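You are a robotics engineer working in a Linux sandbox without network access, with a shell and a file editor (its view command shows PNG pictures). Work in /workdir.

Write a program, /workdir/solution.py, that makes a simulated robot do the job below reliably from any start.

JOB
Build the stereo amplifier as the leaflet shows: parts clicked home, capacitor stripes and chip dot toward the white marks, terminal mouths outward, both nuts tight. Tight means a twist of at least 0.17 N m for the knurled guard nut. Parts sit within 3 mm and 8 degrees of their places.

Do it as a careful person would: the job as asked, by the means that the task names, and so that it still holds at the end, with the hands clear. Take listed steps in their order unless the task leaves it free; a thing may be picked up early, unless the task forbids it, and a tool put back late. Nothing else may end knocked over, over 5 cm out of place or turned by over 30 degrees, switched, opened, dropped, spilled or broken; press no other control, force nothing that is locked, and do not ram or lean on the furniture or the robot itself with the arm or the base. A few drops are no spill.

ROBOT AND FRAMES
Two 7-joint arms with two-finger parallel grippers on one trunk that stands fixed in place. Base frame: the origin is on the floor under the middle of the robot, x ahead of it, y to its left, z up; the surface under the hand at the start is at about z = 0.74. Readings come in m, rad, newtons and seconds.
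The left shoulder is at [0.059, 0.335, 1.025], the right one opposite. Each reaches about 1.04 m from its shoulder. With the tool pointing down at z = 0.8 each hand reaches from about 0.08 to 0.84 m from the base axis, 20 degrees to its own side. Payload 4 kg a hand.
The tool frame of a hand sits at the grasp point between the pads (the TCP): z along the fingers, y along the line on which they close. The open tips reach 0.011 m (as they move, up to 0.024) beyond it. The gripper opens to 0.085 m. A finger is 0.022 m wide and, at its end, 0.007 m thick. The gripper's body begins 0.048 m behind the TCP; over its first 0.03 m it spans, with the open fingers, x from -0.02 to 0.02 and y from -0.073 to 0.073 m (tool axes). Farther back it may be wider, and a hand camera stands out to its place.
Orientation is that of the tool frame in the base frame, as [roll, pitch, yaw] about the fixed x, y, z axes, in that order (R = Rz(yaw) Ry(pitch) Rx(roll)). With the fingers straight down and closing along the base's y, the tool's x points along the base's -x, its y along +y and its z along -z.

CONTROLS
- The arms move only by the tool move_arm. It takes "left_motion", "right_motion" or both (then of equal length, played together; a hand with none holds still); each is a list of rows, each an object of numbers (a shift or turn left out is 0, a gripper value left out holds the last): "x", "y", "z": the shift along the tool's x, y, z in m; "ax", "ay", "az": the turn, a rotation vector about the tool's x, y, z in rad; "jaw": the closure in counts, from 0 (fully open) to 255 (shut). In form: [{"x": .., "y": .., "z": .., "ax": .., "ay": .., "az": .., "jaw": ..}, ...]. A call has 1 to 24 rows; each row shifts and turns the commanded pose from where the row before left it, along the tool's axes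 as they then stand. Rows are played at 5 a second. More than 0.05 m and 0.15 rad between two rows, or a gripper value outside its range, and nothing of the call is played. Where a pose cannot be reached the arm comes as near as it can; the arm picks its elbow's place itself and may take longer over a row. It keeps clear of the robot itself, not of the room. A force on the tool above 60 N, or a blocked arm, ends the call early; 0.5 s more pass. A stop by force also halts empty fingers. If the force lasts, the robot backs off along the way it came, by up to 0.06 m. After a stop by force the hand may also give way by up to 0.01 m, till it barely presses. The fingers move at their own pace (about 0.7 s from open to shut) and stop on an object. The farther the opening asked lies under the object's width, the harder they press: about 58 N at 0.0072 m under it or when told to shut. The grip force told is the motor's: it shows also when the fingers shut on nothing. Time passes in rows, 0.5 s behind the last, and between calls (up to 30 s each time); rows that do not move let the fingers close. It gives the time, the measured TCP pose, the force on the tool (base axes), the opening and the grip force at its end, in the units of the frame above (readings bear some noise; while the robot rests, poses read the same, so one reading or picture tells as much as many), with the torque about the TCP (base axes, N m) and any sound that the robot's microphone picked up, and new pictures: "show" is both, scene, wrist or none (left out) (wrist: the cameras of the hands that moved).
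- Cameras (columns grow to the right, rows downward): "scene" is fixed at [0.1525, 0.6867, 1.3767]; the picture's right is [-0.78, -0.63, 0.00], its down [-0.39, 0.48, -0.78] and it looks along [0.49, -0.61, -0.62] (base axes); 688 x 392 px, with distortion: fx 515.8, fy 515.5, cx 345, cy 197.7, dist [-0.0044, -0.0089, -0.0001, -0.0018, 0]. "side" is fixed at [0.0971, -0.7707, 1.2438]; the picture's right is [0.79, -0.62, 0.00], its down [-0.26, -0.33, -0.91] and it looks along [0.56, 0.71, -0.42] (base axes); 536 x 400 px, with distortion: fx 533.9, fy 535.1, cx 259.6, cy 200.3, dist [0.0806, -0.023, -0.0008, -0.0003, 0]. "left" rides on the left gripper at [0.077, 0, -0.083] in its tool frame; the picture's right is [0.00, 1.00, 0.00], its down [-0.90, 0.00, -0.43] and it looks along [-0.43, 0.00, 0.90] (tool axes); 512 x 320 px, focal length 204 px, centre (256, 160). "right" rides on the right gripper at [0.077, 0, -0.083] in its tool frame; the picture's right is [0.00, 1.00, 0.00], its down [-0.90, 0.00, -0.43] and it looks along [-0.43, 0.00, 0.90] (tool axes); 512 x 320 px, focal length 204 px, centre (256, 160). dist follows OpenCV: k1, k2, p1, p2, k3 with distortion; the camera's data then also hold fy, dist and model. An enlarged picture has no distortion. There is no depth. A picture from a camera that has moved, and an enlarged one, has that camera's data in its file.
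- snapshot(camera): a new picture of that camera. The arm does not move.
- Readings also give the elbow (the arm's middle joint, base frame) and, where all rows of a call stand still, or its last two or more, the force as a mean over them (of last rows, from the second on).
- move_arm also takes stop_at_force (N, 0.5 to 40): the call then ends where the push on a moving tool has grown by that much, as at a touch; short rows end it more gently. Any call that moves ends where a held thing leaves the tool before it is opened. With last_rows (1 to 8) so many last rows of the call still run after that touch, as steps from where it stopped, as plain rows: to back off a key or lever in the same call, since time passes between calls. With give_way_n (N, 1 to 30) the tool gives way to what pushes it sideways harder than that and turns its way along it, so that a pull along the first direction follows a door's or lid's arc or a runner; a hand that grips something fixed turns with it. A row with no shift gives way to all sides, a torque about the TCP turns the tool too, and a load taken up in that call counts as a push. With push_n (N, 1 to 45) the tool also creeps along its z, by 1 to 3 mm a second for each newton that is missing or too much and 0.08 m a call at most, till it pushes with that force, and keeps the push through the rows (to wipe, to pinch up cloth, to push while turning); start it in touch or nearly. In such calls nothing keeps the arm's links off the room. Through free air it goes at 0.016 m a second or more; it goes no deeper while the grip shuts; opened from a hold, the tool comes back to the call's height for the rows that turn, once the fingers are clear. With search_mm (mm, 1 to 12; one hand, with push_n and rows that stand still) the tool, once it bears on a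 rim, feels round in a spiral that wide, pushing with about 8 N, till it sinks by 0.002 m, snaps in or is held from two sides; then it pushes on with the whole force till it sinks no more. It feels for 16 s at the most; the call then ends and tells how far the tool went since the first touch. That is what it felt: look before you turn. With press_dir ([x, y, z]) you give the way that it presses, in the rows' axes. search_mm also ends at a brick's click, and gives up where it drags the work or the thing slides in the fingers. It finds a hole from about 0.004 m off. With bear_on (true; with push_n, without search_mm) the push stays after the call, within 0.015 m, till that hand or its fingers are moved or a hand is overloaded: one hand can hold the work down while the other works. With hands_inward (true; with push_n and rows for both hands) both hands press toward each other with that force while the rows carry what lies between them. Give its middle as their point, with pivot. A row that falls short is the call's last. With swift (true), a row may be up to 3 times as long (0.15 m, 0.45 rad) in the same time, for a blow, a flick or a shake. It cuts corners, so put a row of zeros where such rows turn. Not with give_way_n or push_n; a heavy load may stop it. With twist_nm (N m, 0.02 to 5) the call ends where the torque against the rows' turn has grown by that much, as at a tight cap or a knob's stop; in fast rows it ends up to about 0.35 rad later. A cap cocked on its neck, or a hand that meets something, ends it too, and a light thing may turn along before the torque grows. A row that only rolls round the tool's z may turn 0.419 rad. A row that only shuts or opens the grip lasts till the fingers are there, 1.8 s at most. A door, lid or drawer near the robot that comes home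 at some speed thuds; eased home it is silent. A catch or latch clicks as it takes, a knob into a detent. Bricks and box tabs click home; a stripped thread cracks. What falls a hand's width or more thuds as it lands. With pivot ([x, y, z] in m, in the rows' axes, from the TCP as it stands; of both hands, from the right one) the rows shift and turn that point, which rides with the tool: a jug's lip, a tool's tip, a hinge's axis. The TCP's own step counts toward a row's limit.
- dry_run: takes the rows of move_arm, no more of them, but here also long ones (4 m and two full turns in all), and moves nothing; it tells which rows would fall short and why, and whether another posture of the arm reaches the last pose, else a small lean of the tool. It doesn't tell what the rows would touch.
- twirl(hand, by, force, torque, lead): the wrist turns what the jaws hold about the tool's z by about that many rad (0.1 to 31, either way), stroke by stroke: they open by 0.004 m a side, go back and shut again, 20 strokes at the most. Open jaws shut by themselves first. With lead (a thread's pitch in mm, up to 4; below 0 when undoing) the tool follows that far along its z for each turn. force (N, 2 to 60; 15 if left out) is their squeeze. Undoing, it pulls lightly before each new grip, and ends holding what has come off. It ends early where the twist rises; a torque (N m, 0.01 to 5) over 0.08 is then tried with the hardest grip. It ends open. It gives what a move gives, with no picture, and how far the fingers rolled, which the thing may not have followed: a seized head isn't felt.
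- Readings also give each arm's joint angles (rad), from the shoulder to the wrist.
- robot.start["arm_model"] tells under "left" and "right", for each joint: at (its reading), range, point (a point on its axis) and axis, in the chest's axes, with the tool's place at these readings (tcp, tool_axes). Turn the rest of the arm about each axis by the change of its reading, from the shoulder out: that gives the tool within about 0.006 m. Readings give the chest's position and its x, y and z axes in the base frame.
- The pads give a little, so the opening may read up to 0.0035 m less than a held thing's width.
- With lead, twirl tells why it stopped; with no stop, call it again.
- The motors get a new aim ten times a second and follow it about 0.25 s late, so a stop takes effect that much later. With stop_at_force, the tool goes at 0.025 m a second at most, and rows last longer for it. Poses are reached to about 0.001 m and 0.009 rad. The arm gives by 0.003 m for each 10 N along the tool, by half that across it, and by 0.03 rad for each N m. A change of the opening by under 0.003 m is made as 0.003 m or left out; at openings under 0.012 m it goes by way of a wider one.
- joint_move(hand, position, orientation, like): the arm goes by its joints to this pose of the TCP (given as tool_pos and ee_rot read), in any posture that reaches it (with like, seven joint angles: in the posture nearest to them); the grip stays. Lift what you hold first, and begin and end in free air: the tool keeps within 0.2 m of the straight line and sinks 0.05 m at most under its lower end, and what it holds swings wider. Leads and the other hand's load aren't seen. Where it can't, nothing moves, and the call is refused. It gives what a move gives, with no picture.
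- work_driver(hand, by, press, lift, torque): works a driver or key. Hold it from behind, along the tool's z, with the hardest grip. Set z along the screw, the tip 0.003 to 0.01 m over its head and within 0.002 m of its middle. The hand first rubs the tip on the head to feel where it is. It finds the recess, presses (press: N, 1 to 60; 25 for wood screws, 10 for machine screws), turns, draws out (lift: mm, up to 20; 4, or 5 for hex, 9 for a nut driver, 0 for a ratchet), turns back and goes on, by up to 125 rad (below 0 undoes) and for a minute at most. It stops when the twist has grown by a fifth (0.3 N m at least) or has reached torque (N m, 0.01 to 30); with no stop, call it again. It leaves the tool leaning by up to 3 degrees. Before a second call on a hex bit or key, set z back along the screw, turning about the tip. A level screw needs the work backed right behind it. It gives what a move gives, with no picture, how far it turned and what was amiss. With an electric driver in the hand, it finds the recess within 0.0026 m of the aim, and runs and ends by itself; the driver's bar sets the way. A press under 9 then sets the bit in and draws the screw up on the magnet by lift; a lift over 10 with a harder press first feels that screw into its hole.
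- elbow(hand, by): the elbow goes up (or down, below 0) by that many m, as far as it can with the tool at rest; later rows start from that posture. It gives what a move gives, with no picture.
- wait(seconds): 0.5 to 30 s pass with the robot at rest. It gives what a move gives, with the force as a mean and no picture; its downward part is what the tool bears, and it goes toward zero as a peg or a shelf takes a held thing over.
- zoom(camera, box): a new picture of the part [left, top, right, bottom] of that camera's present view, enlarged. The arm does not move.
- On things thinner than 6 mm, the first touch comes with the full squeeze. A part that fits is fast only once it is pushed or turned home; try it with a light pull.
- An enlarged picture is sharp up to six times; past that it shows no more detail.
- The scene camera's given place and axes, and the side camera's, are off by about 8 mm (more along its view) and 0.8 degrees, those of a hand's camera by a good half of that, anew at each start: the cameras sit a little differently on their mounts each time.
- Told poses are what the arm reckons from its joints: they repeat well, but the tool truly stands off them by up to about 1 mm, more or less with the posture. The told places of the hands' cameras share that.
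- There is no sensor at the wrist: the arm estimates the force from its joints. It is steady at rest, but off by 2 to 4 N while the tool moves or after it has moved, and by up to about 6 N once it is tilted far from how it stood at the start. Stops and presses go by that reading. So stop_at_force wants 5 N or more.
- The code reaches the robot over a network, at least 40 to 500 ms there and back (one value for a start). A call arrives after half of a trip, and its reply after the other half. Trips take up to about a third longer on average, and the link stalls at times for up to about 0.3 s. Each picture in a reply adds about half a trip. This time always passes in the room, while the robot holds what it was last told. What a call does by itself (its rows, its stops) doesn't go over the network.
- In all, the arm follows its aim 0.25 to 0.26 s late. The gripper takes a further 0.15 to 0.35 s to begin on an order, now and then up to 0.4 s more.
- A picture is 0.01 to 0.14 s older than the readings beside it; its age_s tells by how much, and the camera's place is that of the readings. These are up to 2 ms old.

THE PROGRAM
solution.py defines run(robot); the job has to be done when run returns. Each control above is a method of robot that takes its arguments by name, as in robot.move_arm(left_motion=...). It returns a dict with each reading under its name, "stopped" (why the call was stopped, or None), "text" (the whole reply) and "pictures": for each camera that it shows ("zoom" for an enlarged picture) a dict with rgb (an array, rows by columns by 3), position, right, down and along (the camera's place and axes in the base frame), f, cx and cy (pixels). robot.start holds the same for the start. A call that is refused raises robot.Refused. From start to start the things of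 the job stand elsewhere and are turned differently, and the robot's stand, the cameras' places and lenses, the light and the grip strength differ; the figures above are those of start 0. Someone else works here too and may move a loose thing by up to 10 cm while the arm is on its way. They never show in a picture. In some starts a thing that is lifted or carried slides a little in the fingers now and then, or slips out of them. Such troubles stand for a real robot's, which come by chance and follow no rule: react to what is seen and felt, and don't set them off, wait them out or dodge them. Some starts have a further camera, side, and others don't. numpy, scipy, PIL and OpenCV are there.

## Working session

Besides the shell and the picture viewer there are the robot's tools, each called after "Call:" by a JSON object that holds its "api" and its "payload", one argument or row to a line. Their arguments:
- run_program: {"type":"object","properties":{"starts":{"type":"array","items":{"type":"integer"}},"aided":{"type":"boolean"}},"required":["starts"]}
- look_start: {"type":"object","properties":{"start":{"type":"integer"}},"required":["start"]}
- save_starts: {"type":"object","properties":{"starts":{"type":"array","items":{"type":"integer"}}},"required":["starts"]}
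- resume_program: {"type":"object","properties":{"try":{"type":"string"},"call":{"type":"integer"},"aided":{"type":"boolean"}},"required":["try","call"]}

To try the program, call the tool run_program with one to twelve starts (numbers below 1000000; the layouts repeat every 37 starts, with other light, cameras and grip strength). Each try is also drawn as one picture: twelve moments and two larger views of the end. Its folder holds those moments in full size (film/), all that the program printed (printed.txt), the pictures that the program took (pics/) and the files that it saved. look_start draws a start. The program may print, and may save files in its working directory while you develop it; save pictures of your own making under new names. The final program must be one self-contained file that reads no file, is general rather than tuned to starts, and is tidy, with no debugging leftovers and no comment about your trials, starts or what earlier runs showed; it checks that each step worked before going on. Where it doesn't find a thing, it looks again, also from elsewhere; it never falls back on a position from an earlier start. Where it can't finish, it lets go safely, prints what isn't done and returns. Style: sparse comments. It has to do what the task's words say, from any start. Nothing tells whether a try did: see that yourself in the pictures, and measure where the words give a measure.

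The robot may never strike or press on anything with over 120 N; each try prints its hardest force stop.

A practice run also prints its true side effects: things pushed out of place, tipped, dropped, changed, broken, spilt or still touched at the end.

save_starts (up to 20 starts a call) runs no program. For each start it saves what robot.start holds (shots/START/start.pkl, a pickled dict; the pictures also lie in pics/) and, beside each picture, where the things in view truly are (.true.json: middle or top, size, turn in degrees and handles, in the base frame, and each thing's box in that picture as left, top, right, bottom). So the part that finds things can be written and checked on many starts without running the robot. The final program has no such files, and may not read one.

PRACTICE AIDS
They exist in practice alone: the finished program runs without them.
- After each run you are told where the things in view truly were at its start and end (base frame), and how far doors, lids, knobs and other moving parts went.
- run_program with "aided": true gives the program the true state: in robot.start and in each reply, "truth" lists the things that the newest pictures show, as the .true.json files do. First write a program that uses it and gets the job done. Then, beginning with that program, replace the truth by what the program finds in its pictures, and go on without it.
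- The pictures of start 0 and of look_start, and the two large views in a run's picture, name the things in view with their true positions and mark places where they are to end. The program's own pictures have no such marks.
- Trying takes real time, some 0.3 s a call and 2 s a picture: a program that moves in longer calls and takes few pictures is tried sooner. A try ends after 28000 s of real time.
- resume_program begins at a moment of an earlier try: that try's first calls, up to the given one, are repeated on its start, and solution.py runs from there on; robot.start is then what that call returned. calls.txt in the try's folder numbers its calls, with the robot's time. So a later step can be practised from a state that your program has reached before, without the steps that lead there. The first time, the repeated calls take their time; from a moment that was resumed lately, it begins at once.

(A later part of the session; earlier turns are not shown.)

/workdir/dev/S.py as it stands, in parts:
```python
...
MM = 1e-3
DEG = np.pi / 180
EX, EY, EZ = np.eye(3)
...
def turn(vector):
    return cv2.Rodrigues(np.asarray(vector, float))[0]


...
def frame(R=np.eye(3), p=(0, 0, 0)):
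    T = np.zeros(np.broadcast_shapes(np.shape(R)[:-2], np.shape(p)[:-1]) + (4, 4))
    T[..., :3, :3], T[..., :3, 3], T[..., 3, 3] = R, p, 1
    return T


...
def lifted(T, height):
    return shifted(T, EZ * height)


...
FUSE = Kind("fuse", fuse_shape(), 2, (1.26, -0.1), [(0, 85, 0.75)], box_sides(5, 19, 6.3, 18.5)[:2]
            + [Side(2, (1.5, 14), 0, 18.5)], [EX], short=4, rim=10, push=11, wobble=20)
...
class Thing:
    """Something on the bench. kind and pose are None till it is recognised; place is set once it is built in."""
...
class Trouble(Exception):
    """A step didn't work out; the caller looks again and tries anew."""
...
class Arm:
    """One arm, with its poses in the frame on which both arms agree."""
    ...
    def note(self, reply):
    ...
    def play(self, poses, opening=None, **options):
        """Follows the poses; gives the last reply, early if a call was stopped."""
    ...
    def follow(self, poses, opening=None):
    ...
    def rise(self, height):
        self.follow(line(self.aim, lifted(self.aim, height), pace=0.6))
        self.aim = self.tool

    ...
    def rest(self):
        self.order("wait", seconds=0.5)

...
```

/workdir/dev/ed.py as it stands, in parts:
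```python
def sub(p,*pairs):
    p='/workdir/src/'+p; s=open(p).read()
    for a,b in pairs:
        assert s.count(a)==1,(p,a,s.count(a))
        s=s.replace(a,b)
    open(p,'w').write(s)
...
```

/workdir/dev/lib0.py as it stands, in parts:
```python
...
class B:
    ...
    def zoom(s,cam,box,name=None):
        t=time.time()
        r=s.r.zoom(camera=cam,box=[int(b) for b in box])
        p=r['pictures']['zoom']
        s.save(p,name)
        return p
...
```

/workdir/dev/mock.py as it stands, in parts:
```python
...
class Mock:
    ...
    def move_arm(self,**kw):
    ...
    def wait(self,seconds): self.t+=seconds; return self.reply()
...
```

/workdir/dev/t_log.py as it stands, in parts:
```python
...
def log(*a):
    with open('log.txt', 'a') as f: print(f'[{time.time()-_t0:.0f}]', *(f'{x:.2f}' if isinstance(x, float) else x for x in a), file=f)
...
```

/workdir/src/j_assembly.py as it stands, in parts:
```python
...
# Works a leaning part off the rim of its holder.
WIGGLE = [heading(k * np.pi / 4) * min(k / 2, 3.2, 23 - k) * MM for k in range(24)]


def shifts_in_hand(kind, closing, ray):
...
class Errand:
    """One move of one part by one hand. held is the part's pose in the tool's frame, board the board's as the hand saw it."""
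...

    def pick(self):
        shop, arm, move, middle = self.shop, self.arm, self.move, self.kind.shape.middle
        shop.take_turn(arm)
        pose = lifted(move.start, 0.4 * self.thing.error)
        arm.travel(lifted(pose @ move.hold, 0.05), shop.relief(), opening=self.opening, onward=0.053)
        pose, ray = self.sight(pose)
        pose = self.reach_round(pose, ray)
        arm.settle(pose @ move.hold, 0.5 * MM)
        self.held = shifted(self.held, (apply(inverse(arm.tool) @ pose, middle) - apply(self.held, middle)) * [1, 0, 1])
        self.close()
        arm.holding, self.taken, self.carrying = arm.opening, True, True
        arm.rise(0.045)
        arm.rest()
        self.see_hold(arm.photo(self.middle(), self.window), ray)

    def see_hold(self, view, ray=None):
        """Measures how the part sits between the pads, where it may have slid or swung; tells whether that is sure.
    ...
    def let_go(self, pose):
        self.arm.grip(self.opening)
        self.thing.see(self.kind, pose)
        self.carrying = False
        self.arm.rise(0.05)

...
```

```bash
cd /workdir; cat dev/t_log.py; cat dev/t_res.py; cat dev/t_exp.py | head -60; cat dev/build.py
```

```text
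import pickle, time, collections, traceback, resource
np.set_printoptions(precision=1, suppress=True, linewidth=220)
_n = collections.Counter(); _t0 = time.time(); _calls = [0]
def log(*a):
    with open('log.txt', 'a') as f: print(f'[{time.time()-_t0:.0f}]', *(f'{x:.2f}' if isinstance(x, float) else x for x in a), file=f)
def _vd(v): return {k: x for k, x in v.__dict__.items() if k in ('rgb','f','centre','size','told','pose','hand','opening','tool','held','name')}
def keep(v, n):
    _n[n] += 1; n = f'{n}_{_n[n]:03d}'
    pickle.dump(_vd(v), open(n + '.pkl', 'wb')); return n
def extra(reply):
    return ' | '.join(l for l in reply['text'].split('\n') if not re.match(r'\s*(left_|right_|time_s|chest|(left|right) joints allow)', l))[:400].replace('the force on the tool changed by as much as was asked; the commanded pose now lies on the row\'s line, as far along as the tool got', 'touch')
def checkpoint(w, name):
    d = dict(things=[{**t.__dict__, 'kind': t.kind.name} for t in w.things if t.kind], leaflet=w.leaflet, board=w.board, clutter=np.packbits(w.clutter), active=w.active.hand,
             references=[(s, _vd(v)) for s, v in w.references] if name == 'p0' else None,
             arms=[{k: v for k, v in a.__dict__.items() if k not in ('robot', 'reply')} for a in w.arms])
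    pickle.dump(d, open(name + '.ck', 'wb')); log('CKPT', name, 'time', w.active.reply['time_s'], 'cpu', time.process_time(), 'MB', resource.getrusage(0).ru_maxrss // 1024)
def restore(robot, path):
    d = pickle.load(open(path, 'rb')); w = Assembly.__new__(Assembly); w.robot = robot; w.arms = []
    for s in d['arms']:
        a = Arm.__new__(Arm); a.__dict__.update(s); a.robot = robot; w.arms.append(a)
    w.active = w.arms[HANDS.index(d['active'])]; w.leaflet = d['leaflet']; w.board = d['board']; w.bench = bare_bench(w.leaflet); w.wary = w.jolted = False
    w.cleared = np.zeros(Relief.SIZE, np.uint8); w.clutter = np.unpackbits(d['clutter'])[:Relief.SIZE.prod()].reshape(Relief.SIZE); w.note_clutter(NOTHING)
    w.things, w.references, w.shunned, w.doubts, w.errand, w.thing = [], [], [], [], None, None; w.failed_picks = 0
    for s, vd in pickle.load(open(re.sub(r'p\d+\.ck', 'p0.ck', path), 'rb'))['references']:
        v = View.__new__(View); v.__dict__.update(vd); v.screens = [(hand_screen(v.opening), v.tool)]; w.references.append((s, v))
    for s in d['things']:
        t = Thing(None); t.__dict__.update(s); t.kind = [k for k in KIT if k.name == s['kind']][0]; w.things.append(t)
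    for a in w.arms: a.rest()
    return w
def build(w, skip=0, stop=99):
    todo = [(k, p) for k in KIT for p in k.places]
    for n, (kind, place) in list(enumerate(todo))[skip:stop]:
        w.build_in(kind, place); checkpoint(w, f'p{n + 1}')
def finish(w):
    log('DOUBTS', w.doubts); print('doubts', w.doubts); w.clear_off(); log('END')


def run(robot):
    global WALL
    w = restore(robot, '/workdir/runs/034_start112/p1.ck')
    for a in w.arms: a.aim = a.tool
    try:
        for y0, yaws in ((0.34, (90, 105, 75, 270)), (-0.3, (105, 90, 75, 270))):
            thing = min(w.loose([TONE]), key=lambda t: t.spot[0]); TONE.lean = 60 * DEG
            WALL = 0.44; w.note_clutter(NOTHING)
            goals = [resting(TONE, spin(y * DEG) @ turn_onto(EY, EZ), np.r_[x, y0, TABLE]) for x in (0.394, 0.38) for y in yaws]
            for _ in range(4):
                move, last = next(m for m in (plan(w.arms, TONE, thing.true_pose, g, w.relief([thing]), []) for g in goals) if m[0])
                log('EXP', last, move.end[:3, 3] * 1e3); e = Errand(w, thing, move)
                try:
                    e.pick()
                    if last:
                        e.carry(shifted(move.end, -0.045 * EX), 0.03); g = move.end @ inverse(e.held)
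                        e.arm.follow(line(e.arm.aim, lifted(g, 0.02))); e.arm.feel_down(g[2, 3] - 4 * MM); e.let_go(e.arm.tool @ e.held)
                        e.arm.follow(line(e.arm.aim, shifted(e.arm.aim, -0.08 * EX)))
                    else: e.put_down(move.end)
                    if last: break
                except Trouble as t:
                    log('EXPFAIL', t); w.errand = e; w.thing = thing; w.recover(t); thing = min(w.loose([TONE]), key=lambda t: t.spot[0])
            w.things.remove(thing); log('FORGOT', thing.spot * 1e3)
            w.park(w.active); TONE.lean = 20 * DEG; WALL = 0.412; w.note_clutter(NOTHING)
            w.gather([TONE], SLANTS); log('FOUND', [t.spot * 1e3 for t in w.loose([TONE])])
        for place in TONE.places: w.build_in(TONE, place); log('BUILT')
    except Exception:
        log('CRASH', traceback.format_exc()); print(traceback.format_exc()[-200:])
    finish(w)

def run(robot):
    w = Assembly(robot)
    try:
        w.prepare(); checkpoint(w, 'p0')
        build(w)
    except Exception:
        log('CRASH', traceback.format_exc()); print(traceback.format_exc()[-200:])
    finish(w)
import glob,sys,ast
src=''.join(open(f).read() for f in sorted(glob.glob('/workdir/src/[a-y]_*.py')))
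open('/workdir/dev/S.py','w').write(src)
def debug(n):
    if isinstance(n,ast.Expr): return isinstance(n.value,ast.Call) and getattr(n.value.func,'id','') in ('log','keep')
    if isinstance(n,(ast.If,ast.For)): return all(map(debug,n.body)) and not n.orelse
    if isinstance(n,ast.Assign): return ast.unparse(n.targets[0]).replace('(','').replace(')','') in ('view.held, view.name','views[-1].held, views[-1].name')
def stripped(src):
    drop=set()
    for n in ast.walk(ast.parse(src)):
        if isinstance(n,ast.stmt) and debug(n): drop|=set(range(n.lineno,n.end_lineno+1))
    return ''.join(l for k,l in enumerate(src.splitlines(True),1) if k not in drop and not l.rstrip().endswith('#D'))
fin=stripped(src); open('/workdir/dev/final.py','w').write(fin)
for f in ast.walk(ast.parse(fin)):
    if isinstance(f,ast.FunctionDef):
        names=[n for n in ast.walk(f) if isinstance(n,ast.Name)]
        un={n.id for n in names if isinstance(n.ctx,ast.Store)}|{a.arg for a in f.args.args}
        un-={n.id for n in names if isinstance(n.ctx,ast.Load)}|{'_','self'}
        if un: print('unused in',f.name,un)
print('final: lines',fin.count('\n'),'long',[k for k,l in enumerate(fin.split('\n'),1) if len(l)>132])
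if len(sys.argv)>1:
    open('/workdir/solution.py','w').write(fin if sys.argv[1]=='final' else src+''.join(open(f).read() for f in sys.argv[1:]))
```

```bash
cd /workdir; python3 - <<'E'
import glob
num=lambda f:int(f.split('/')[-1].split('_')[0])
fs=sorted(num(f) for f in glob.glob('runs/037_start130/pics/*zoom.png'))
zs=[l.split() for l in open('runs/037_start130/calls.txt') if l.split()[-1]=='zoom']
print([(f,int(z[0])) for f,z in zip(fs,zs) if 400<f<500])
E
sed -n '392,466p' runs/037_start130/calls.txt | awk '{printf "%s:%s:%s ", $1,$2,substr($4,1,4)}'; echo; grep -n "def guess_in_place" -A32 src/*.py; grep -n "FUSE" src/*.py; grep -n "class Kind" -A50 src/*.py
```

```text
[(403, 362), (416, 374), (420, 378), (432, 390), (437, 394), (454, 411), (459, 415), (463, 419), (474, 430), (479, 434), (484, 439), (493, 448), (497, 452)]
392:501.7:move 393:502.8:wait 394:502.9:zoom 395:503.8:dry_ 396:505.2:move 397:506.2:move 398:507.2:move 399:508.6:move 400:509.7:move 401:511.5:move 402:513.3:move 403:518.7:move 404:520.5:move 405:522.3:move 406:524.1:move 407:525.3:move 408:525.5:dry_ 409:527.0:move 410:528.1:wait 411:528.2:zoom 412:528.5:dry_ 413:531.9:move 414:533.0:wait 415:533.1:zoom 416:534.6:dry_ 417:538.0:move 418:539.1:wait 419:539.2:zoom 420:540.6:move 421:541.6:move 422:543.8:move 423:544.8:move 424:545.8:move 425:546.8:move 426:547.8:move 427:549.2:move 428:551.0:move 429:552.1:wait 430:552.2:zoom 431:553.2:dry_ 432:555.8:move 433:556.9:wait 434:557.0:zoom 435:558.7:move 436:558.8:dry_ 437:559.8:move 438:561.0:wait 439:561.0:zoom 440:561.9:move 441:564.1:move 442:565.4:move 443:566.6:move 444:567.8:move 445:568.0:dry_ 446:571.0:move 447:572.1:wait 448:572.2:zoom 449:572.4:dry_ 450:573.6:move 451:574.7:wait 452:574.8:zoom 453:575.7:dry_ 454:579.8:move 455:580.0:dry_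 456:584.4:move 457:585.5:wait 458:585.6:zoom 459:586.6:move 460:587.6:move 461:587.8:dry_ 462:590.0:move 463:591.1:wait 464:591.3:zoom 465:591.5:dry_ 466:594.1:move 
src/g_recognise.py:170:def guess_in_place(views, kind, seat, screens):
src/g_recognise.py-171-    """A part at its seat, level or tipped. Two views are also swept for poses farther off."""
src/g_recognise.py-172-    starts = [lifted(seat, height) for height in (0, kind.short + 2 * MM)]
src/g_recognise.py-173-    starts += [seat @ frame(turn(np.cross(way, EZ) * 13 * DEG), (way + 3.6 * EZ) * MM) for way in SIDES]
src/g_recognise.py-174-    if len(views) > 1 and kind is not PLATE:
src/g_recognise.py-175-        floors = round((seat[2, 3] - TABLE) / MM) + np.arange(0, 6 + kind.short / MM, 2, int)
src/g_recognise.py-176-        scans = [Scan(view, seat[:3, 3], floors) for view in views]
src/g_recognise.py-177-        for turns in (kind.rests, kind.tilts):
src/g_recognise.py-178-            turns = [R for R in turns if kind.alike(frame(R), frame(seat[:3, :3]), 1, 50 * DEG)]
src/g_recognise.py-179-            starts += [pose for _, pose in sweep(scans, kind, turns, 8)]
src/g_recognise.py-180-    guesses = [rated(views, kind, start, prior=held_loosely(start, np.eye(3), (1, 1, 0.6), 2), screens=screens) for start in starts]
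src/g_recognise.py-181-    best = guesses[np.argmax([guess.merit + 6 * (k < 2) + 6 * (k < 6) for k, guess in enumerate(guesses)])]
src/g_recognise.py-182-    return best._replace(pose=kind.twin_near(best.pose, seat))
src/b_shapes.py:280:FUSE = Kind("fuse", fuse_shape(), 2, (1.26, -0.1), [(0, 85, 0.75)], box_sides(5, 19, 6.3, 18.5)[:2]
src/b_shapes.py:301:KIT = RELAY, FUSE, CHIP, TERMINAL, CHOKE, CAPACITOR, SINK, SLEEVE, PLATE, NUT, VOLUME, TONE
src/j_assembly.py:289:        if kind is FUSE and not self.clicked() and arm.tool[2, 3] > pose[2, 3] + 2.5 * MM:
src/b_shapes.py:205:class Kind:
src/b_shapes.py-206-    """A kind of part.
src/b_shapes.py-207-
src/b_shapes.py-208-    It looks alike every 1/folds of a turn about its z; round ones have 0 folds. It may be put down with one of the ups
src/b_shapes.py-209-    pointing up. Its place begins at the height of the rim. The hand that puts it there may lean by so many degrees, need
src/b_shapes.py-210-    not go the last short mm, and pushes with so many newtons; 0 is for parts that don't click. Till it is home it may
src/b_shapes.py-211-    tip by wobble degrees.
src/b_shapes.py-212-    """
src/b_shapes.py-213-
src/b_shapes.py-214-    def __init__(self, name, shape, folds, tint, places, sides, ups=None, reversible=False, lean=60, short=0, rim=5.8, push=25,
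src/b_shapes.py-215-                 wobble=6):
src/b_shapes.py-216-        self.name, self.shape, self.folds, self.tint, self.reversible = name, shape, folds, np.array(tint), reversible
src/b_shapes.py-217-        self.places = [frame(p=np.array(place) * MM) for place in places]
src/b_shapes.py-218-        self.sides, self.ups = sides, FACES if ups is None else ups
src/b_shapes.py-219-        self.lean, self.short, self.rim, self.push, self.wobble = lean * DEG, short * MM, rim * MM, push, wobble * DEG
src/b_shapes.py-220-
src/b_shapes.py-221-    def off_tint(self, tints):
src/b_shapes.py-222-        """How far tints are from the part's own, which glare washes out."""
src/b_shapes.py-223-        depth = np.clip(tints @ self.tint / (self.tint @ self.tint), 0.55, 1.2)
src/b_shapes.py-224-        return np.linalg.norm(tints - depth[..., None] * self.tint, axis=-1)
src/b_shapes.py-225-
src/b_shapes.py-226-    @functools.cached_property
src/b_shapes.py-227-    def twins(self):
src/b_shapes.py-228-        """The moves that leave the part looking the same."""
src/b_shapes.py-229-        folds, middle = self.folds or 24, self.shape.middle
src/b_shapes.py-230-        turns = [spin(2 * np.pi * k / folds) @ flip for flip in (np.eye(3), DOWN)[:1 + self.reversible] for k in range(folds)]
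src/b_shapes.py-231-        return np.array([frame(R, middle - R @ middle) for R in turns])
src/b_shapes.py-232-
src/b_shapes.py-233-    @functools.cached_property
src/b_shapes.py-234-    def doubles(self):
src/b_shapes.py-235-        """The moves that leave the part's outline the same, but put its marks elsewhere; no move comes first."""
src/b_shapes.py-236-        hull, middle, moves = self.shape.hull, self.shape.middle, [HERE]
src/b_shapes.py-237-        for move in (frame(R, middle - R @ middle) for R in Rotation.create_group("O").as_matrix()):
src/b_shapes.py-238-            misfit = np.linalg.norm(apply(move, hull)[:, None] - hull, axis=2).min(1).max()
src/b_shapes.py-239-            if self.push and misfit < 1.3 * MM and not any(self.alike(move, other, MM, 5 * DEG) for other in moves):
src/b_shapes.py-240-                moves.append(move)
src/b_shapes.py-241-        return np.array(moves)
src/b_shapes.py-242-
src/b_shapes.py-243-    def turns(self, ups, step):
src/b_shapes.py-244-        """The orientations in which one of the directions of the part points up."""
src/b_shapes.py-245-        kept, turns = [], []
src/b_shapes.py-246-        for up in ups:
src/b_shapes.py-247-            if not kept or (self.twins[:, :3, :3] @ up @ np.transpose(kept)).max() < np.cos(0.7 * step):
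src/b_shapes.py-248-                kept.append(up)
src/b_shapes.py-249-                span = 2 * np.pi if abs(up[2]) < 0.999 else 2 * np.pi / self.folds if self.folds else 0
src/b_shapes.py-250-                turns += [spin(yaw) @ turn_onto(up, EZ) for yaw in np.linspace(0, span, int(span / step) + 1, endpoint=False)]
src/b_shapes.py-251-        return turns
src/b_shapes.py-252-
src/b_shapes.py-253-    @functools.cached_property
src/b_shapes.py-254-    def rests(self):
src/b_shapes.py-255-        return self.turns(FACES, 2.4 * MM / self.shape.radius)
```

```bash
cd /workdir; cat > solution.py <<'E'
import numpy as np, cv2
from scipy.spatial.transform import Rotation
np.set_printoptions(precision=1, suppress=True)
def run(robot):
    s = robot.start
    hand = min(("left", "right"), key=lambda h: s[h + "_tool_pos"][2])
    R = Rotation.from_euler("xyz", s[hand + "_ee_rot"]).as_matrix()
    p0 = np.array(s[hand + "_tool_pos"])
    print(hand, p0 * 1e3, R[:, 1] * 100, R[:, 2] * 100, s[hand + "_gripper_width"], s[hand + "_force"])
    def show(tag):
        r = robot.wait(seconds=0.5)
        print(tag, (np.array(r[hand + "_tool_pos"]) - p0) * 1e3, np.array(r.get(hand + "_mean force", r[hand + "_force"])), np.array(r[hand + "_ft_torque"]) * 100, round(r[hand + "_gripper_width"] * 1e3, 1))
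    def up(mm):
        d = R.T @ np.array([0, 0, mm * 1e-3])
        r = robot.move_arm(**{hand + "_motion": [dict(x=d[0], y=d[1], z=d[2])]})
        if "heard" in r["text"]: print([l for l in r["text"].split("\n") if "heard" in l])
    show("start")
    for k in range(8):
        up(2); show(f"up {2 * k + 2}")
        if k in (2, 5, 7): robot.zoom(camera=hand, box=[156, 90, 356, 215])
    for k in range(8):
        up(-2); show(f"down {14 - 2 * k}")
    robot.zoom(camera=hand, box=[156, 90, 356, 215])
E
```

```text
(no output)
```

Call:
{"api": "resume_program", "payload": {
  "try": "037_start130",
  "call": 427
}}

```text
start 130: the program ran to its end; ended at 582 s after 37 calls; force stops 0; side effects: ka fuse is still touched; picture: runs/038_start130/film.png
truly, at the start (base frame, m): amplifier chassis middle [0.571, -0.05, 0.787], turned -90.0 degrees; spacer sleeve middle [0.41, -0.22, 0.761], turned -176.0 degrees; spacer sleeve middle [0.688, -0.438, 0.761], turned -108.0 degrees; heat sink middle [0.48, 0.334, 0.756], turned -31.0 degrees; guard plate middle [0.706, -0.05, 0.762], turned -90.0 degrees; amplifier chip middle [0.718, 0.168, 0.754], turned -82.0 degrees; relay middle [0.621, 0.207, 0.756], turned -144.0 degrees; blade fuse middle [0.47, 0.149, 0.748], turned -26.0 degrees; smoothing capacitor middle [0.717, 0.36, 0.751], turned -67.0 degrees; output choke middle [0.772, 0.286, 0.747], turned -126.0 degrees; terminal block middle [0.445, -0.169, 0.747], turned -179.0 degrees; small tone knob middle [0.781, -0.287, 0.748], turned 89.0 degrees; knurled guard nut middle [0.562, -0.286, 0.754], turned -75.0 degrees; smoothing capacitor middle [0.623, 0.335, 0.755], turned 117.0 degrees; output choke middle [0.535, 0.131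, 0.755], turned -99.0 degrees; terminal block middle [0.61, -0.239, 0.755], turned -26.0 degrees
truly, at the end (base frame, m): amplifier chassis middle [0.568, -0.049, 0.787], turned -93.0 degrees; spacer sleeve middle [0.41, -0.22, 0.761], turned -176.0 degrees; spacer sleeve middle [0.688, -0.438, 0.761], turned -108.0 degrees; heat sink middle [0.48, 0.334, 0.756], turned -31.0 degrees; guard plate middle [0.706, -0.05, 0.762], turned -90.0 degrees; amplifier chip middle [0.718, 0.168, 0.754], turned -82.0 degrees; relay middle [0.566, -0.094, 0.778], turned 86.0 degrees; blade fuse middle [0.571, -0.011, 0.784], turned 81.0 degrees; smoothing capacitor middle [0.717, 0.36, 0.751], turned -67.0 degrees; output choke middle [0.772, 0.286, 0.747], turned -126.0 degrees; terminal block middle [0.445, -0.169, 0.747], turned -179.0 degrees; small tone knob middle [0.781, -0.287, 0.748], turned 89.0 degrees; knurled guard nut middle [0.562, -0.286, 0.754], turned -75.0 degrees; smoothing capacitor middle [0.623, 0.336, 0.755], turned 118.0 degrees; output choke middle [0.535, 0.131, 0.755], turned -99.0 degrees; terminal block middle [0.61, -0.239, 0.755], turned -35.0 degrees
right [570.  -19.9 804.9] [ 99.2 -13.    0.4] [  4.8  33.5 -94.1] 0.0064 [-0.4, 0.2, 2.2]
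start [0.  0.1 0. ] [-0.3  0.5  2.4] [-56. -20.  87.] 6.4
up 2 [-0.1  0.2  0. ] [ 0.1  0.8 -0.4] [-61. -19.  87.] 6.0
up 4 [-0.1  0.2  0.1] [ 0.4  0.5 -6.1] [-66. -24.  87.] 6.0
up 6 [1.1 0.3 0.3] [  1.9   1.6 -12.6] [-70. -39.  71.] 5.5
up 8 [ 0.4 -0.4  1.2] [  2.1   1.8 -14.3] [-74. -31.  54.] 5.5
up 10 [-0.7 -0.5  2.7] [  2.4   0.5 -16.9] [-46. -19.  45.] 5.5
up 12 [-0.7  0.1  5.3] [  3.2   0.6 -15.9] [-53.  -2.  31.] 5.3
up 14 [-0.8  0.1  6.7] [  3.5  -1.1 -16.3] [-42.   3.  31.] 5.3
up 16 [-0.7  0.   9.3] [  2.2  -0.3 -17.1] [-53. -13.  23.] 5.3
down 14 [-0.9  0.2  8.1] [  1.9  -0.6 -15.1] [-42. -14.  28.] 5.3
down 12 [-1.1  0.6  5. ] [  0.6   1.4 -15. ] [-51. -19.  25.] 5.3
down 10 [ 0.6  0.7 11.8] [-0.2  1.2 -5.4] [-23.   5.  -3.] 5.3
down 8 [0.  0.2 7.4] [0.1 0.5 0.3] [-22.   5.   6.] 5.3
down 6 [0.  0.2 5.4] [-1.6 -0.5  1.3] [-15. -36.  -5.] 5.3
down 4 [ 0.  -0.1  4.3] [-2.2 -0.9  2. ] [ -8. -24.  -1.] 5.3
down 2 [0.2 0.  4.3] [-2.7 -1.   4.6] [-11. -20.  -1.] 5.3
down 0 [0.2 0.  4.3] [-3.  -1.8  7.5] [-16. -15.  -3.] 5.3
```

```bash
cd /workdir; cat > solution.py <<'E'
import numpy as np, cv2
from scipy.spatial.transform import Rotation
np.set_printoptions(precision=1, suppress=True)
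def run(robot):
    s = robot.start
    hand = min(("left", "right"), key=lambda h: s[h + "_tool_pos"][2])
    R = Rotation.from_euler("xyz", s[hand + "_ee_rot"]).as_matrix()
    p0 = np.array(s[hand + "_tool_pos"])
    def show(tag):
        r = robot.wait(seconds=0.5); f = np.array(r.get(hand + "_mean force", r[hand + "_force"]))
        print(tag, (np.array(r[hand + "_tool_pos"]) - p0) * 1e3, f, round(r[hand + "_gripper_width"] * 1e3, 1)); return f[2]
    def up(mm):
        d = R.T @ np.array([0, 0, mm * 1e-3])
        robot.move_arm(**{hand + "_motion": [dict(x=d[0], y=d[1], z=d[2])]})
    base = show("start")
    up(6); f = show("up 6")
    for k in range(8):
        if f > base - 6: break
        a = 0.035
        robot.move_arm(**{hand + "_motion": [dict(ay=v * a) for v in (1, 1, -1, -1, -1, -1, 1, 1)]})
        f = show(f"rock {k}")
        if f < base - 6 and f > base - 11: up(2); f = show("up")
    robot.zoom(camera=hand, box=[156, 90, 356, 215])
    up(6); show("up more")
    robot.zoom(camera=hand, box=[156, 90, 356, 215])
E
```

```text
(no output)
```

Call:
{"api": "resume_program", "payload": {
  "try": "037_start130",
  "call": 427
}}

```text
start 130: the program ran to its end; ended at 563 s after 13 calls; force stops 0; side effects: ka fuse is still touched; picture: runs/039_start130/film.png
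truly, at the start (base frame, m): amplifier chassis middle [0.571, -0.05, 0.787], turned -90.0 degrees; spacer sleeve middle [0.41, -0.22, 0.761], turned -176.0 degrees; spacer sleeve middle [0.688, -0.438, 0.761], turned -108.0 degrees; heat sink middle [0.48, 0.334, 0.756], turned -31.0 degrees; guard plate middle [0.706, -0.05, 0.762], turned -90.0 degrees; amplifier chip middle [0.718, 0.168, 0.754], turned -82.0 degrees; relay middle [0.621, 0.207, 0.756], turned -144.0 degrees; blade fuse middle [0.47, 0.149, 0.748], turned -26.0 degrees; smoothing capacitor middle [0.717, 0.36, 0.751], turned -67.0 degrees; output choke middle [0.772, 0.286, 0.747], turned -126.0 degrees; terminal block middle [0.445, -0.169, 0.747], turned -179.0 degrees; small tone knob middle [0.781, -0.287, 0.748], turned 89.0 degrees; knurled guard nut middle [0.562, -0.286, 0.754], turned -75.0 degrees; smoothing capacitor middle [0.623, 0.335, 0.755], turned 117.0 degrees; output choke middle [0.535, 0.131, 0.755], turned -99.0 degrees; terminal block middle [0.61, -0.239, 0.755], turned -26.0 degrees
truly, at the end (base frame, m): amplifier chassis middle [0.57, -0.05, 0.787], turned -90.0 degrees; spacer sleeve middle [0.41, -0.22, 0.761], turned -176.0 degrees; spacer sleeve middle [0.688, -0.438, 0.761], turned -108.0 degrees; heat sink middle [0.48, 0.334, 0.756], turned -31.0 degrees; guard plate middle [0.706, -0.05, 0.762], turned -90.0 degrees; amplifier chip middle [0.718, 0.168, 0.754], turned -82.0 degrees; relay middle [0.57, -0.095, 0.778], turned 89.0 degrees; blade fuse middle [0.571, -0.012, 0.793], turned 80.0 degrees; smoothing capacitor middle [0.717, 0.36, 0.751], turned -67.0 degrees; output choke middle [0.772, 0.286, 0.747], turned -126.0 degrees; terminal block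 middle [0.445, -0.169, 0.747], turned -179.0 degrees; small tone knob middle [0.781, -0.287, 0.748], turned 89.0 degrees; knurled guard nut middle [0.562, -0.286, 0.754], turned -75.0 degrees; smoothing capacitor middle [0.623, 0.336, 0.755], turned 118.0 degrees; output choke middle [0.535, 0.131, 0.755], turned -99.0 degrees; terminal block middle [0.61, -0.239, 0.755], turned -27.0 degrees
start [0.  0.1 0. ] [-0.3  0.5  2.4] 6.4
up 6 [-0.1  0.2  0.1] [ 2.6  2.6 -5.6] 6.0
rock 0 [-1.   0.9  1. ] [ 2.4  4.9 -7.7] 5.5
up [-1.   0.8  1. ] [  3.1   5.8 -10.8] 5.5
rock 1 [ 0.2 -0.3  8. ] [-0.2  0.7  0.7] 5.3
up more [-0.4 -0.2 13.5] [-1.2  1.4 -1.4] 5.3
```

```bash
cd /workdir; cat src/h_workshop.py; sed -n 272,302p src/b_shapes.py
```

```text
# ---------------------------------------------------------------- looking about

def attitudes(leans, ways):
    """Turns of the tool: straight down, and leaning by some degrees in so many ways."""
    leans = [np.eye(3)] + [turn(heading(2 * np.pi * k / ways) * lean * DEG) for lean in leans for k in range(ways)]
    return np.array([lean @ spin(yaw * DEG) @ DOWN for lean in leans for yaw in range(0, 360, 15)])


ATTITUDES, FINE_ATTITUDES = attitudes((14, 28, 42), 8), attitudes((14, 28, 42, 54), 24)
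SLANTS = [EZ] + [heading(a * DEG, 22 * DEG) for a in (180, 90, 270)]


class Workshop:
    """Both arms and what they know of the bench, in the board's frame."""

    def __init__(self, robot):
        self.robot = robot
        self.arms = [Arm(robot, hand) for hand in HANDS]
        self.active = None
        self.board, self.leaflet = HERE, frame(p=[0.2, 0.046, TABLE])
        self.bench = bare_bench(self.leaflet)
        self.clutter, self.cleared = np.zeros((2, *Relief.SIZE), np.uint8)
        self.things, self.references = [], []
        self.wary, self.jolted = True, False

    def relief(self, without=(), bare=False):
        """What the hands must keep clear of; while the bench isn't known, they keep high."""
        relief = Relief(np.maximum(self.bench.heights, 0.09) if self.wary and not bare else self.bench.heights)
        relief.add(CHASSIS, self.board).add(BOARD, self.board)
        for thing in self.things:
            if thing not in without:
                thing.add_to(relief)
        return relief

    def park(self, arm):
        if arm.twist() > 1:
            arm.unwind(self.relief())
        arm.withdraw((0.27, 0.22, -0.02), self.relief())

    def take_turn(self, arm):
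        """One arm works at a time; the other waits aside."""
        if self.active is not arm:
            self.park(self.arms[arm is self.arms[0]])
            self.active = arm

    def look(self, point, distance, width, dislike, arms=None, sights=(0, 17, 34)):
        """A picture of the point. dislike rates directions from the point to the camera."""
        relief, options = self.relief(), []
        screens = self.relief([t for t in self.things if not t.kind or np.linalg.norm(t.spot - point) < 0.025], bare=True)
        for sight, arm in itertools.product(sights, arms or self.arms):
            back = ATTITUDES @ heading(0, np.pi - sight * DEG)
            poses = frame(ATTITUDES, point + back * distance - ATTITUDES @ CAMERA[:3, 3])
            strain = arm.strain(poses)
            hidden = ~screens.lets_see(point, point + back * distance)
            cost = (dislike(back) + 6 * np.maximum(strain - 0.25, 0) + 1.5 * np.arccos(-ATTITUDES[:, 2, 2].clip(-1, 1))
                    + 0.25 * np.abs(arm.posture(poses)[2] - arm.joints[6]) + 1.5 * (arm is not self.active) + 12 * hidden)
            options += [(cost[k], arm, poses[k]) for k in np.flatnonzero(strain < 0.9)]
        failures = 0
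        for _, arm, pose in sorted(options, key=lambda option: option[0]):
            if relief.passes(pose, WIDE):
                self.take_turn(arm)
                try:
                    arm.travel(pose, relief, opening=WIDE)
                except OutOfReach:
                    failures += 1
                    if failures < 6:
                        continue
                    raise
                arm.rest()
                return arm.photo(point, width)
        raise OutOfReach("no place to look from")

    def look_down(self, point, slant=EZ, distance=0.3, width=0.44):
        return self.look(point, distance, width, lambda back: -25 * back @ slant + 20 * (back @ slant < 0.77), sights=(14,))

    def find_board(self):
        """Sets both arms' frames roughly on the board."""
        level = 0.74 - TABLE
        for attempt in range(4):
            views = [arm.photo() for arm in self.arms]
            patches = [blue_patch(view, level) for view in views]
            found = [pose for pose, sides in patches if np.abs(sides / MM - BOARD_SIZE).max() < 30]
            if found:
                for arm in self.arms:
                    arm.agree(frame(p=-np.mean(found, 0)[:3, 3]))
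                return views
            for arm in self.arms:
                spot = [0.42 + 0.05 * attempt, arm.side * (0.16 + 0.06 * attempt), 1.05]
                arm.follow(line(arm.aim, frame(DOWN, spot)))
        raise Stuck("the board isn't to be seen")

    def calibrate(self, arm):
        """Finds how the camera sits on the hand, and sets the arm's frame on the board."""
        self.take_turn(arm)
        arm.grip(0.04)
        arm.rest()
        finger_view = arm.photo(apply(arm.tool, [0, 0, 0.003]), 0.095)
        fingers = fit_fingers(finger_view, arm.camera)
        if fingers.support < 0.86:
            self.park(arm)
            raise Trouble(f"the {arm.hand} camera doesn't make out its fingers")
        arm.mount = inverse(finger_view.told) @ finger_view.tool @ inverse(fingers.pose) @ finger_view.pose
        sightings = []
        for yaw, x, y in ((0, 0, 35), (0, 0, -35), (90, 0, 0), (180, 0, 0), (45, 0, 0), (135, 0, 0), (20, -20, 0)):
            around = heading(np.pi + arm.side * yaw * DEG, 17 * DEG)
            spot = np.array([x, y, 0]) * MM
            view = self.look(spot, 0.27, 0.42 if 40 < yaw < 140 else 0.36, lambda back: -150 * back @ around, [arm], (17,))
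            seen = fit_board(view, sightings[-1][1].pose if sightings else blue_patch(view, 0)[0])
            log('cal', arm.hand, yaw, seen.support); keep(view, f'cal_{arm.hand}_{len(sightings)}')
            if seen.support > 0.6:
                sightings.append((view, seen))
            if len(sightings) == 4:
                arm.mount, board = solve_mount(sightings, finger_view, fingers, arm.mount)
                log('mount', fingers.support, gap(HERE, arm.mount) / np.repeat([MM, DEG], 3), 'board', gap(HERE, board) / np.repeat([MM, DEG], 3))
                keep(finger_view, f'fin_{arm.hand}')
                return arm.agree(inverse(board))
        raise Trouble(f"the {arm.hand} camera couldn't be set on the board")

    def find_leaflet(self, views):
        """Finds the leaflet, to keep clear of it: in the first views, or else in new ones."""
        for slant in SLANTS:
            seen = fit_leaflet(views)
            log('leaflet', seen.support, gap(HERE, seen.pose) / np.repeat([MM, DEG], 3))
            if seen.support > 0.5:
                self.leaflet, self.bench = seen.pose, bare_bench(seen.pose)
                return
            views = [self.look_down(np.array([0.06, y, 0]), slant, 0.34, 1.0) for y in (-0.1, 0.2)]
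        raise Stuck("the leaflet isn't to be seen")

    def note_bare_chassis(self):
        spots = np.array([[0.04, -0.01, 0], [0.04, 0.11, 0]])
        self.references = [(spot, self.look_down(spot)) for spot in spots]
        for _, view in self.references: keep(view, 'ref')

    def find_board_again(self):
        built = [thing for thing in self.things if thing.place is not None]
        for slant in SLANTS:
            self.wary = True
            guess, sides = blue_patch(self.look_down(self.board[:3, 3], slant, 0.34, 0.56), 0)
            guess = guess @ frame(p=EX * (BOARD_SIZE[0] * MM - sides[0]) / 2)  # the guard plate may hide its far side
            view = self.look_down(guess[:3, 3], slant, 0.27, 0.38)
            view.screens += [(thing.kind.shape, guess @ thing.place) for thing in built]
            seen = fit_board(view, guess)
            log('REFIND', keep(view, 'refind'), sides * 1e3, seen.support, gap(HERE, guess) / np.repeat([MM, DEG], 3), gap(HERE, seen.pose) / np.repeat([MM, DEG], 3))
            if seen.support > 0.55:
                board = frame(turn_onto(seen.pose[:3, 2], EZ) @ seen.pose[:3, :3], seen.pose[:3, 3] * [1, 1, 0])
                if np.abs(apply(board, BOARD_RIM.hull) - apply(self.board, BOARD_RIM.hull)).max() > 1.5 * MM:
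                    self.board = board
                for thing in built:
                    thing.see(thing.kind, self.board @ thing.place)
                self.wary = self.jolted = False
                return
        raise Stuck("the board isn't to be found again")

    def parts(self):
        parts = [(t.kind.shape, t.pose) for t in self.things if t.kind]
        return parts + [(shape, lifted(pose, -0.017)) for shape, pose in parts if shape.radius > 0.1]

    def known(self):
        return [(HOLDERS, HERE), (CHASSIS, self.board), (BOARD, self.board), (LEAFLET, self.leaflet), *self.parts()]

    def survey(self, slant, near=None):
        """Looks over the bench from above, or only near a point; gives the pictures."""
        x, y = np.meshgrid(np.arange(-0.3, WALL - 0.01, 0.01), np.arange(-0.56, 0.64, 0.01), indexing="ij")
        cells, views = np.stack([x, y, 0 * x + MAT + 0.006], -1), []
        unseen = np.abs((x - 0.01) / 0.33) ** 2.5 + np.abs((y - 0.03) / 0.53) ** 2.5 < (1 if slant is EZ else 2)
        if near is not None:
            unseen = np.hypot(x - near[0], y - near[1]) < 0.13
        for side in (y < 0, y >= 0)[::1 if self.active is self.arms[1] else -1]:
            while True:
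                unseen &= self.relief(bare=True).height(cells, 8) < MAT + MM
                gain = cv2.GaussianBlur((unseen & side).astype(np.float32), (0, 0), 6, borderType=cv2.BORDER_CONSTANT)
                nearby = np.linalg.norm(cells - self.active.tool[:3, 3], axis=2)
                i, j = np.unravel_index((gain * (unseen & side) / (0.6 + nearby)).argmax(), gain.shape)
                if gain[i, j] < 0.02 or not unseen[i, j]:
                    break
                unseen[max(i - 2, 0):i + 3, max(j - 2, 0):j + 3] = False
                with contextlib.suppress(OutOfReach):
                    views.append(self.look_down(cells[i, j], slant))
                    log('sv', cells[i, j], float(gain[i, j]), keep(views[-1], 'sv'))
                    self.note_patches(views[-1], odd_patches(views[-1], self.known()))
                    unseen[unseen] = ~views[-1].shows(cells[unseen], 14, self.known())
        self.wary = False
        return views

    def search_chassis(self):
        """Takes the first pictures of the chassis again, to see what has come to lie on it."""
        for spot, before in self.references:
            arm = self.arms[HANDS.index(before.hand)]
            self.take_turn(arm)
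            with contextlib.suppress(OutOfReach):
                arm.travel(self.board @ before.tool, self.relief(), opening=WIDE)
                arm.rest()
                view = arm.photo(apply(self.board, spot), 0.44)
                for patch in changed_patches(view, before, self.board, self.parts()):
                    log('changed', keep(view, 'again') if 0 else '', patch.points.mean(0) * 1e3, patch.width, patch.length, float(patch.tint))
                    self.note_thing(patch, 2.6 - 4 * min(patch.tint, 0.4) + (patch.width < 13))
                keep(view, 'again')

    def search_plate(self):
        """What has fallen onto the guard plate is lost in its outline, so the plate is examined all along."""
        for plate in [thing for thing in self.things if thing.kind is PLATE and thing.place is not None]:
            for y in np.linspace(-97, 97, 8):
                spot = apply(plate.pose, np.array([0, y, 11]) * MM)
                self.things.append(Thing(spot, spot[:2] + oblong(20, 20) * MM))

    def note_patches(self, view, patches):
        for patch in patches:
            spot = patch.points.mean(0)
            if patch.width > 65 and patch.tint > 0.3 or patch.cut and abs(spot[1] - 0.04) > 0.485 and patch.length > 60:
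                self.note_clutter(patch.points)
            else:
                self.note_thing(patch, patch.cut + 2 * (patch.width < 19) + angle(view.pose[:3, 3] - spot, EZ))

    def note_thing(self, patch, doubt):
        thing = Thing(patch.points.mean(0), cv2.convexHull(patch.points[:, :2].astype(np.float32))[:, 0], doubt)
        twins = [t for t in self.things if not t.kind and np.linalg.norm((t.spot - thing.spot)[:2]) < 0.02]
        if patch.length < 120 and all(doubt < twin.doubt for twin in twins):
            self.things = [t for t in self.things if t not in twins] + [thing]

    def look_closely(self, point, earlier, width=0.115):
        """A slanting close view, from another side than the earlier ones."""
        sides = [unit((view.pose[:3, 3] - point)[:2]) for view in earlier]

        def dislike(back):
            alike = sum(3 * np.maximum(unit(back[:, :2]) @ side + 0.4, 0) ** 2 for side in sides)
            return ((np.arccos(back[:, 2]) - 36 * DEG) / (11 * DEG)) ** 2 + alike

        return self.look(point, 0.2, width, dislike)

    def note_clutter(self, points, there=True):
        """Large things such as cloths are taken for steep heaps. Where a part has been recognised there is none."""
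        cells = self.bench.cells(points)
        if there:
            self.clutter[cells[:, 0], cells[:, 1]] = 1
            self.clutter = cv2.morphologyEx(self.clutter, cv2.MORPH_CLOSE, np.ones((9, 9)))
        else:
            self.cleared |= cv2.dilate(cv2.fillConvexPoly(0 * self.cleared, cv2.convexHull(cells[:, ::-1].copy()), 1), disc(13))
        if there or (self.clutter & self.cleared).any():
            self.clutter &= 1 - self.cleared
            depth = cv2.distanceTransform(cv2.morphologyEx(self.clutter, cv2.MORPH_OPEN, np.ones((13, 13))), cv2.DIST_L2, 3) * MM
            heap = np.where(depth > 0, TABLE + np.minimum(0.025 + 2 * depth, 0.115), TABLE)
            self.bench = Relief(np.maximum(bare_bench(self.leaflet).heights, heap).astype(np.float32))

    def missing(self):
        return [kind for kind in KIT if sum(thing.kind is kind for thing in self.things) < len(kind.places)]

    def loose(self, kinds=KIT):
        return [thing for thing in self.things if thing.kind in kinds and thing.place is None]

    def screens(self, near, without=None):
        """The board, the chassis and the parts that may hide something near a point."""
        parts = [t for t in self.things if t.kind and t is not without and np.linalg.norm(t.spot - near) < 0.13]
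        return [(BOARD, self.board), (CHASSIS, self.board)] + [(t.kind.shape, t.pose) for t in parts]

    def guesses(self, views, spot, tilted, earlier=()):
        ground = bare_bench(self.leaflet).add(CHASSIS, self.board).add(BOARD, self.board)
        for thing in self.things:
            if thing.place is not None:
                thing.add_to(ground)
        kinds = [kind for kind in self.missing() if kind is not PLATE]
        found = recognise(views, spot, floors_round(spot, ground), kinds, tilted, self.screens(spot), earlier)
        spots = np.array([thing.spot for thing in self.things if thing.kind] + [EZ])
        return [g for g in found if np.linalg.norm(spots - apply(g.pose, g.kind.shape.middle), axis=1).min() > 0.01]

    def examine(self, thing):
        """Looks at a thing from several sides; it stays on the list only if it is a missing part."""
        views, guesses, spot = [], [], thing.spot
        try:
            while len(views) < 4:
                views.append(self.look_closely(spot, views))
                guesses = self.guesses(views, spot, False, guesses[:1])
                if len(views) > 1 and not (guesses and convincing(guesses[0])):
                    guesses = sorted(guesses + self.guesses(views, spot, True), key=lambda guess: -guess.merit)
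                best = guesses[0] if guesses else Guess(None, None, 0, -1)
                log('exam', spot * 1e3, keep(views[-1], 'close'), best.kind and best.kind.name, best.support, best.merit, guesses and lead(guesses))
                if len(views) > 1 and convincing(best) and lead(guesses, len(views) < 4) > (15, 10, 4)[len(views) - 2]:
                    self.note_clutter(apply(best.pose, best.kind.shape.hull), False)
                    thing.marks_seen = lead(guesses) > 4
                    return thing.see(best.kind, best.pose)
                if len(views) > 1 and best.merit < (0, 15, 15)[len(views) - 2]:
                    break
                if convincing(best):
                    spot = apply(best.pose, best.kind.shape.middle)
        except OutOfReach:
            pass
        self.things.remove(thing)

    def look_again(self, thing):
        """Examines the spot where a lost part was last seen."""
        self.things.append(Thing(thing.spot, apply(thing.pose, thing.kind.shape.hull)[:, :2]))
        self.examine(self.things[-1])

    def examine_all(self, done):
        """Examines things, the likeliest and nearest first, till no part is missing; done collects their spots."""
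        while set(self.missing()) - {PLATE} and not all(thing.kind for thing in self.things):
            spots = np.array([thing.spot for thing in self.things if thing.kind] + [EZ])
            thing = min((thing for thing in self.things if not thing.kind),
                        key=lambda t: max(t.doubt, 0.9) + 1.5 * np.linalg.norm(t.spot - self.active.tool[:3, 3])
                        + 4 * (np.linalg.norm((spots - t.spot)[:, :2], axis=1).min() < 0.03))
            if any(np.linalg.norm(thing.spot - spot) < 0.008 for spot in done):
                self.things.remove(thing)
            else:
                done.append(thing.spot)
                self.examine(thing)
        self.things = [thing for thing in self.things if thing.kind]

    def find_plate(self, slant, near):
        """The guard plate is too long for a close look. It comes on rails behind the board."""
        spots = [(0.135, 0.046), (0.05, 0.3), (0.05, -0.22), (-0.17, 0.2), (-0.17, -0.12)] if near is None else [near[:2]]
        for spot in spots:
            with contextlib.suppress(OutOfReach):
                pose, sides = orange_patch(self.look_down(np.r_[spot, -0.01], slant, 0.33, 0.6), -0.01)
                log('orange', pose[:3, 3] * 1e3, sides * 1e3)
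                if sides[1] > 0.13:
                    across = pose[:3, 0] * np.sign(pose[0, 0] or 1)
                    views = [self.look_down(pose[:3, 3], unit(EZ - lean * across), 0.28, 0.4) for lean in (-0.1, 0.55)]
                    seen = fit_plate(views)
                    log('plate', seen.support, gap(HERE, seen.pose) / np.repeat([MM, DEG], 3), [keep(view, 'plate') for view in views])
                    if seen.support > 0.6:
                        return self.things.append(Thing(None).see(PLATE, seen.pose))

    def gather(self, kinds, slants, near=None):
        """Searches till no part of these kinds is missing; all over the bench, or only near a point."""
        for slant in slants:
            if PLATE in kinds and PLATE in self.missing():
                self.find_plate(slant, near)
            if not set(kinds) & set(self.missing()) - {PLATE}:
                continue
            log('search', [k.name for k in self.missing()], near)
            first, done = self.wary, []
            views = self.survey(slant, near)
            self.examine_all(done)
            by_chassis = near is None or np.linalg.norm(near - apply(self.board, CHASSIS.middle)) < 0.3
            if set(kinds) & set(self.missing()) and by_chassis and not first:
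                self.search_chassis()
                self.examine_all(done)
            if self.missing():
                for view in views:
                    self.note_patches(view, odd_patches(view, self.known()))
                self.examine_all(done)
            if set(kinds) & set(self.missing()) and by_chassis and slant is slants[1]:
                self.search_plate()
                self.examine_all(done)
            return False
        return (self.twin_near(A, B)[:3, :3] * B[:3, :3]).sum() > 1 + 2 * np.cos(tilt)


NEUTRAL = 0, -0.06
UPRIGHT, SIDES = [EZ], [EX, EY, -EX, -EY]
FACES = [*UPRIGHT, *SIDES, -EZ]
RELAY = Kind("relay", lettered_box(15.15, 18.65, 15.1, (9, 15)), 2, (-0.5, 0.28), [(0, 1, 2)], box_sides(15.5, 19, 0, 15.5))
FUSE = Kind("fuse", fuse_shape(), 2, (1.26, -0.1), [(0, 85, 0.75)], box_sides(5, 19, 6.3, 18.5)[:2]
            + [Side(2, (1.5, 14), 0, 18.5)], [EX], short=4, rim=10, push=11, wobble=20)
CHIP = Kind("chip", chip_shape(), 1, NEUTRAL, [(48, 0, 2.6)], box_sides(16, 20, 0, 12.3))
TERMINAL = Kind("terminal", terminal_shape(), 1, (-0.62, -0.51), [(0, -89.4, 2), (-50, -89.4, 2)], box_sides(20, 14, 0, 18))
CHOKE = Kind("choke", lettered_box(16.65, 16.65, 13.5, (6, 6)), 4, NEUTRAL, [(0, 43, 2), (0, -41, 2)], box_sides(17, 17, 0, 14)[1:])
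CAPACITOR = Kind("capacitor", capacitor_shape(), 1, NEUTRAL, [(48, 61, 2), (48, -61, 2)],
                 [barrel_side(22, 8, 33.4, axis, floor=4.5) for axis in (0, 1)]
                 + [Side(2, (16, 16), 0, 33.8), Side(0, (23, 23), 0, 3.4, cost=6)], UPRIGHT + SIDES)
SINK = Kind("heat sink", sink_shape(), 2, (0.48, -0.94), [(48, 0, 15)],
            [Side(0, (30, 32), 0, 22), Side(1, (30, 32), 5, 22, 5.5), Side(1, (30, 54.3), 0, 4.2, cost=4)],
            [EZ, EX, -EZ], lean=30, rim=PIN_TOP, push=0)
SLEEVE = Kind("sleeve", sleeve_shape(), 0, NEUTRAL, [(x, y, 0) for x, y in POSTS],
              [barrel_side(13, 0, 41.3), Side(2, (10, 10), 0, 41.3)], [EZ, EY], reversible=True, lean=30, rim=POST_TOP, push=0)
PLATE = Kind("guard plate", plate_shape(), 2, (0.7, -0.9), [(48, 0, 42)], [Side(0, (46, 150), 0, 5)], [],
             lean=30, rim=POST_TOP, push=0)
NUT = Kind("nut", nut_shape(), 0, (0.2, -0.84), [(x, y, 46.8) for x, y in POSTS], [barrel_side(21.6, 4, 12.5)], [EZ, EY],
           lean=0, rim=POST_TOP, push=0)
VOLUME = Kind("volume knob", knob_shape(14.45), 0, NEUTRAL, [(*SHAFTS[2], 6.5)], [barrel_side(28.8, 0, 15.5)], [EZ, EY],
              lean=20, rim=SHAFT_TOP)
TONE = Kind("tone knob", knob_shape(10.5), 0, NEUTRAL, [(x, y, 6.5) for x, y in SHAFTS[:2]], [barrel_side(20.6, 0, 15.5)],
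            [EZ, EY], lean=20, rim=SHAFT_TOP)
KIT = RELAY, FUSE, CHIP, TERMINAL, CHOKE, CAPACITOR, SINK, SLEEVE, PLATE, NUT, VOLUME, TONE
```

```bash
cd /workdir; rm -rf src_037; cp -r src src_037; cp runs/037_start130/solution.py dev/final_037.py; cd dev; python3 - <<'E'
from ed import sub
sub('/workdir/src/j_assembly.py',
('''    def pick(self):
''','''    def work_loose(self):
        """Eases a part out of its place, rocking it where it is jammed; a hard pull would lift the chassis."""
        arm, grasp, height = self.arm, self.arm.aim, 0.0
        arm.rest()
        slack = np.clip(arm.force[2], -4, 2)
        for _ in range(14):
            jammed = arm.force[2] < slack - 6
            if height > 0.011 and not jammed:
                return
            height += MM if jammed else 4 * MM
            arm.play([lifted(grasp, height) @ frame(turn(EY * swing * DEG)) for swing in (ROCK if jammed else ROCK[:1])])
            arm.rest()
            log('loose', height * 1e3, jammed, (arm.tool - grasp)[:3, 3] * 1e3, arm.force, slack)
        if arm.force[2] < slack - 10:
            arm.follow([grasp] * 2)
            self.let_go(arm.tool @ self.held)
            raise Trouble(f"the {self.kind.name} is jammed")

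    def pick(self):
'''),
('''        arm.holding, self.taken, self.carrying = arm.opening, True, True
        arm.rise(0.045)
''','''        arm.holding, self.taken, self.carrying = arm.opening, True, True
        clear = arm.aim[2, 3] + 0.045
        if any(np.linalg.norm((shop.board @ place - pose)[:2, 3]) < 0.015 for place in self.kind.places):
            self.work_loose()
        arm.rise(clear - arm.aim[2, 3])
'''),
('''for k in range(24)]
''','''for k in range(24)]
ROCK = 0, 2, 4, 2, 0, -2, -4, -2, 0  # degrees
'''))
E
cat > t_res.py <<'E'


def run(robot):
    a = Arm.__new__(Arm); a.robot, a.hand, a.agreed, a.holding, a.snaps = robot, 'right', np.eye(4), 0.0, 0
    a.note(robot.start); a.aim = a.tool; a.holding = a.opening
    e = Errand.__new__(Errand); e.arm, e.kind, e.held, e.opening, e.thing = a, FUSE, np.eye(4), 0.02, Thing(None)
    clear = a.aim[2, 3] + 0.045
    e.work_loose(); a.rise(clear - a.aim[2, 3]); a.rest(); log('done', a.force)
    print(open('log.txt').read())
E
python3 build.py t_log.py t_res.py
```

```text
final: lines 2403 long []Traceback (most recent call last):
  File "<stdin>", line 2, in <module>
  File "/workdir/dev/ed.py", line 2, in sub
    p='/workdir/src/'+p; s=open(p).read()
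                           ~~~~^^^
FileNotFoundError: [Errno 2] No such file or directory: '/workdir/src//workdir/src/j_assembly.py'
```

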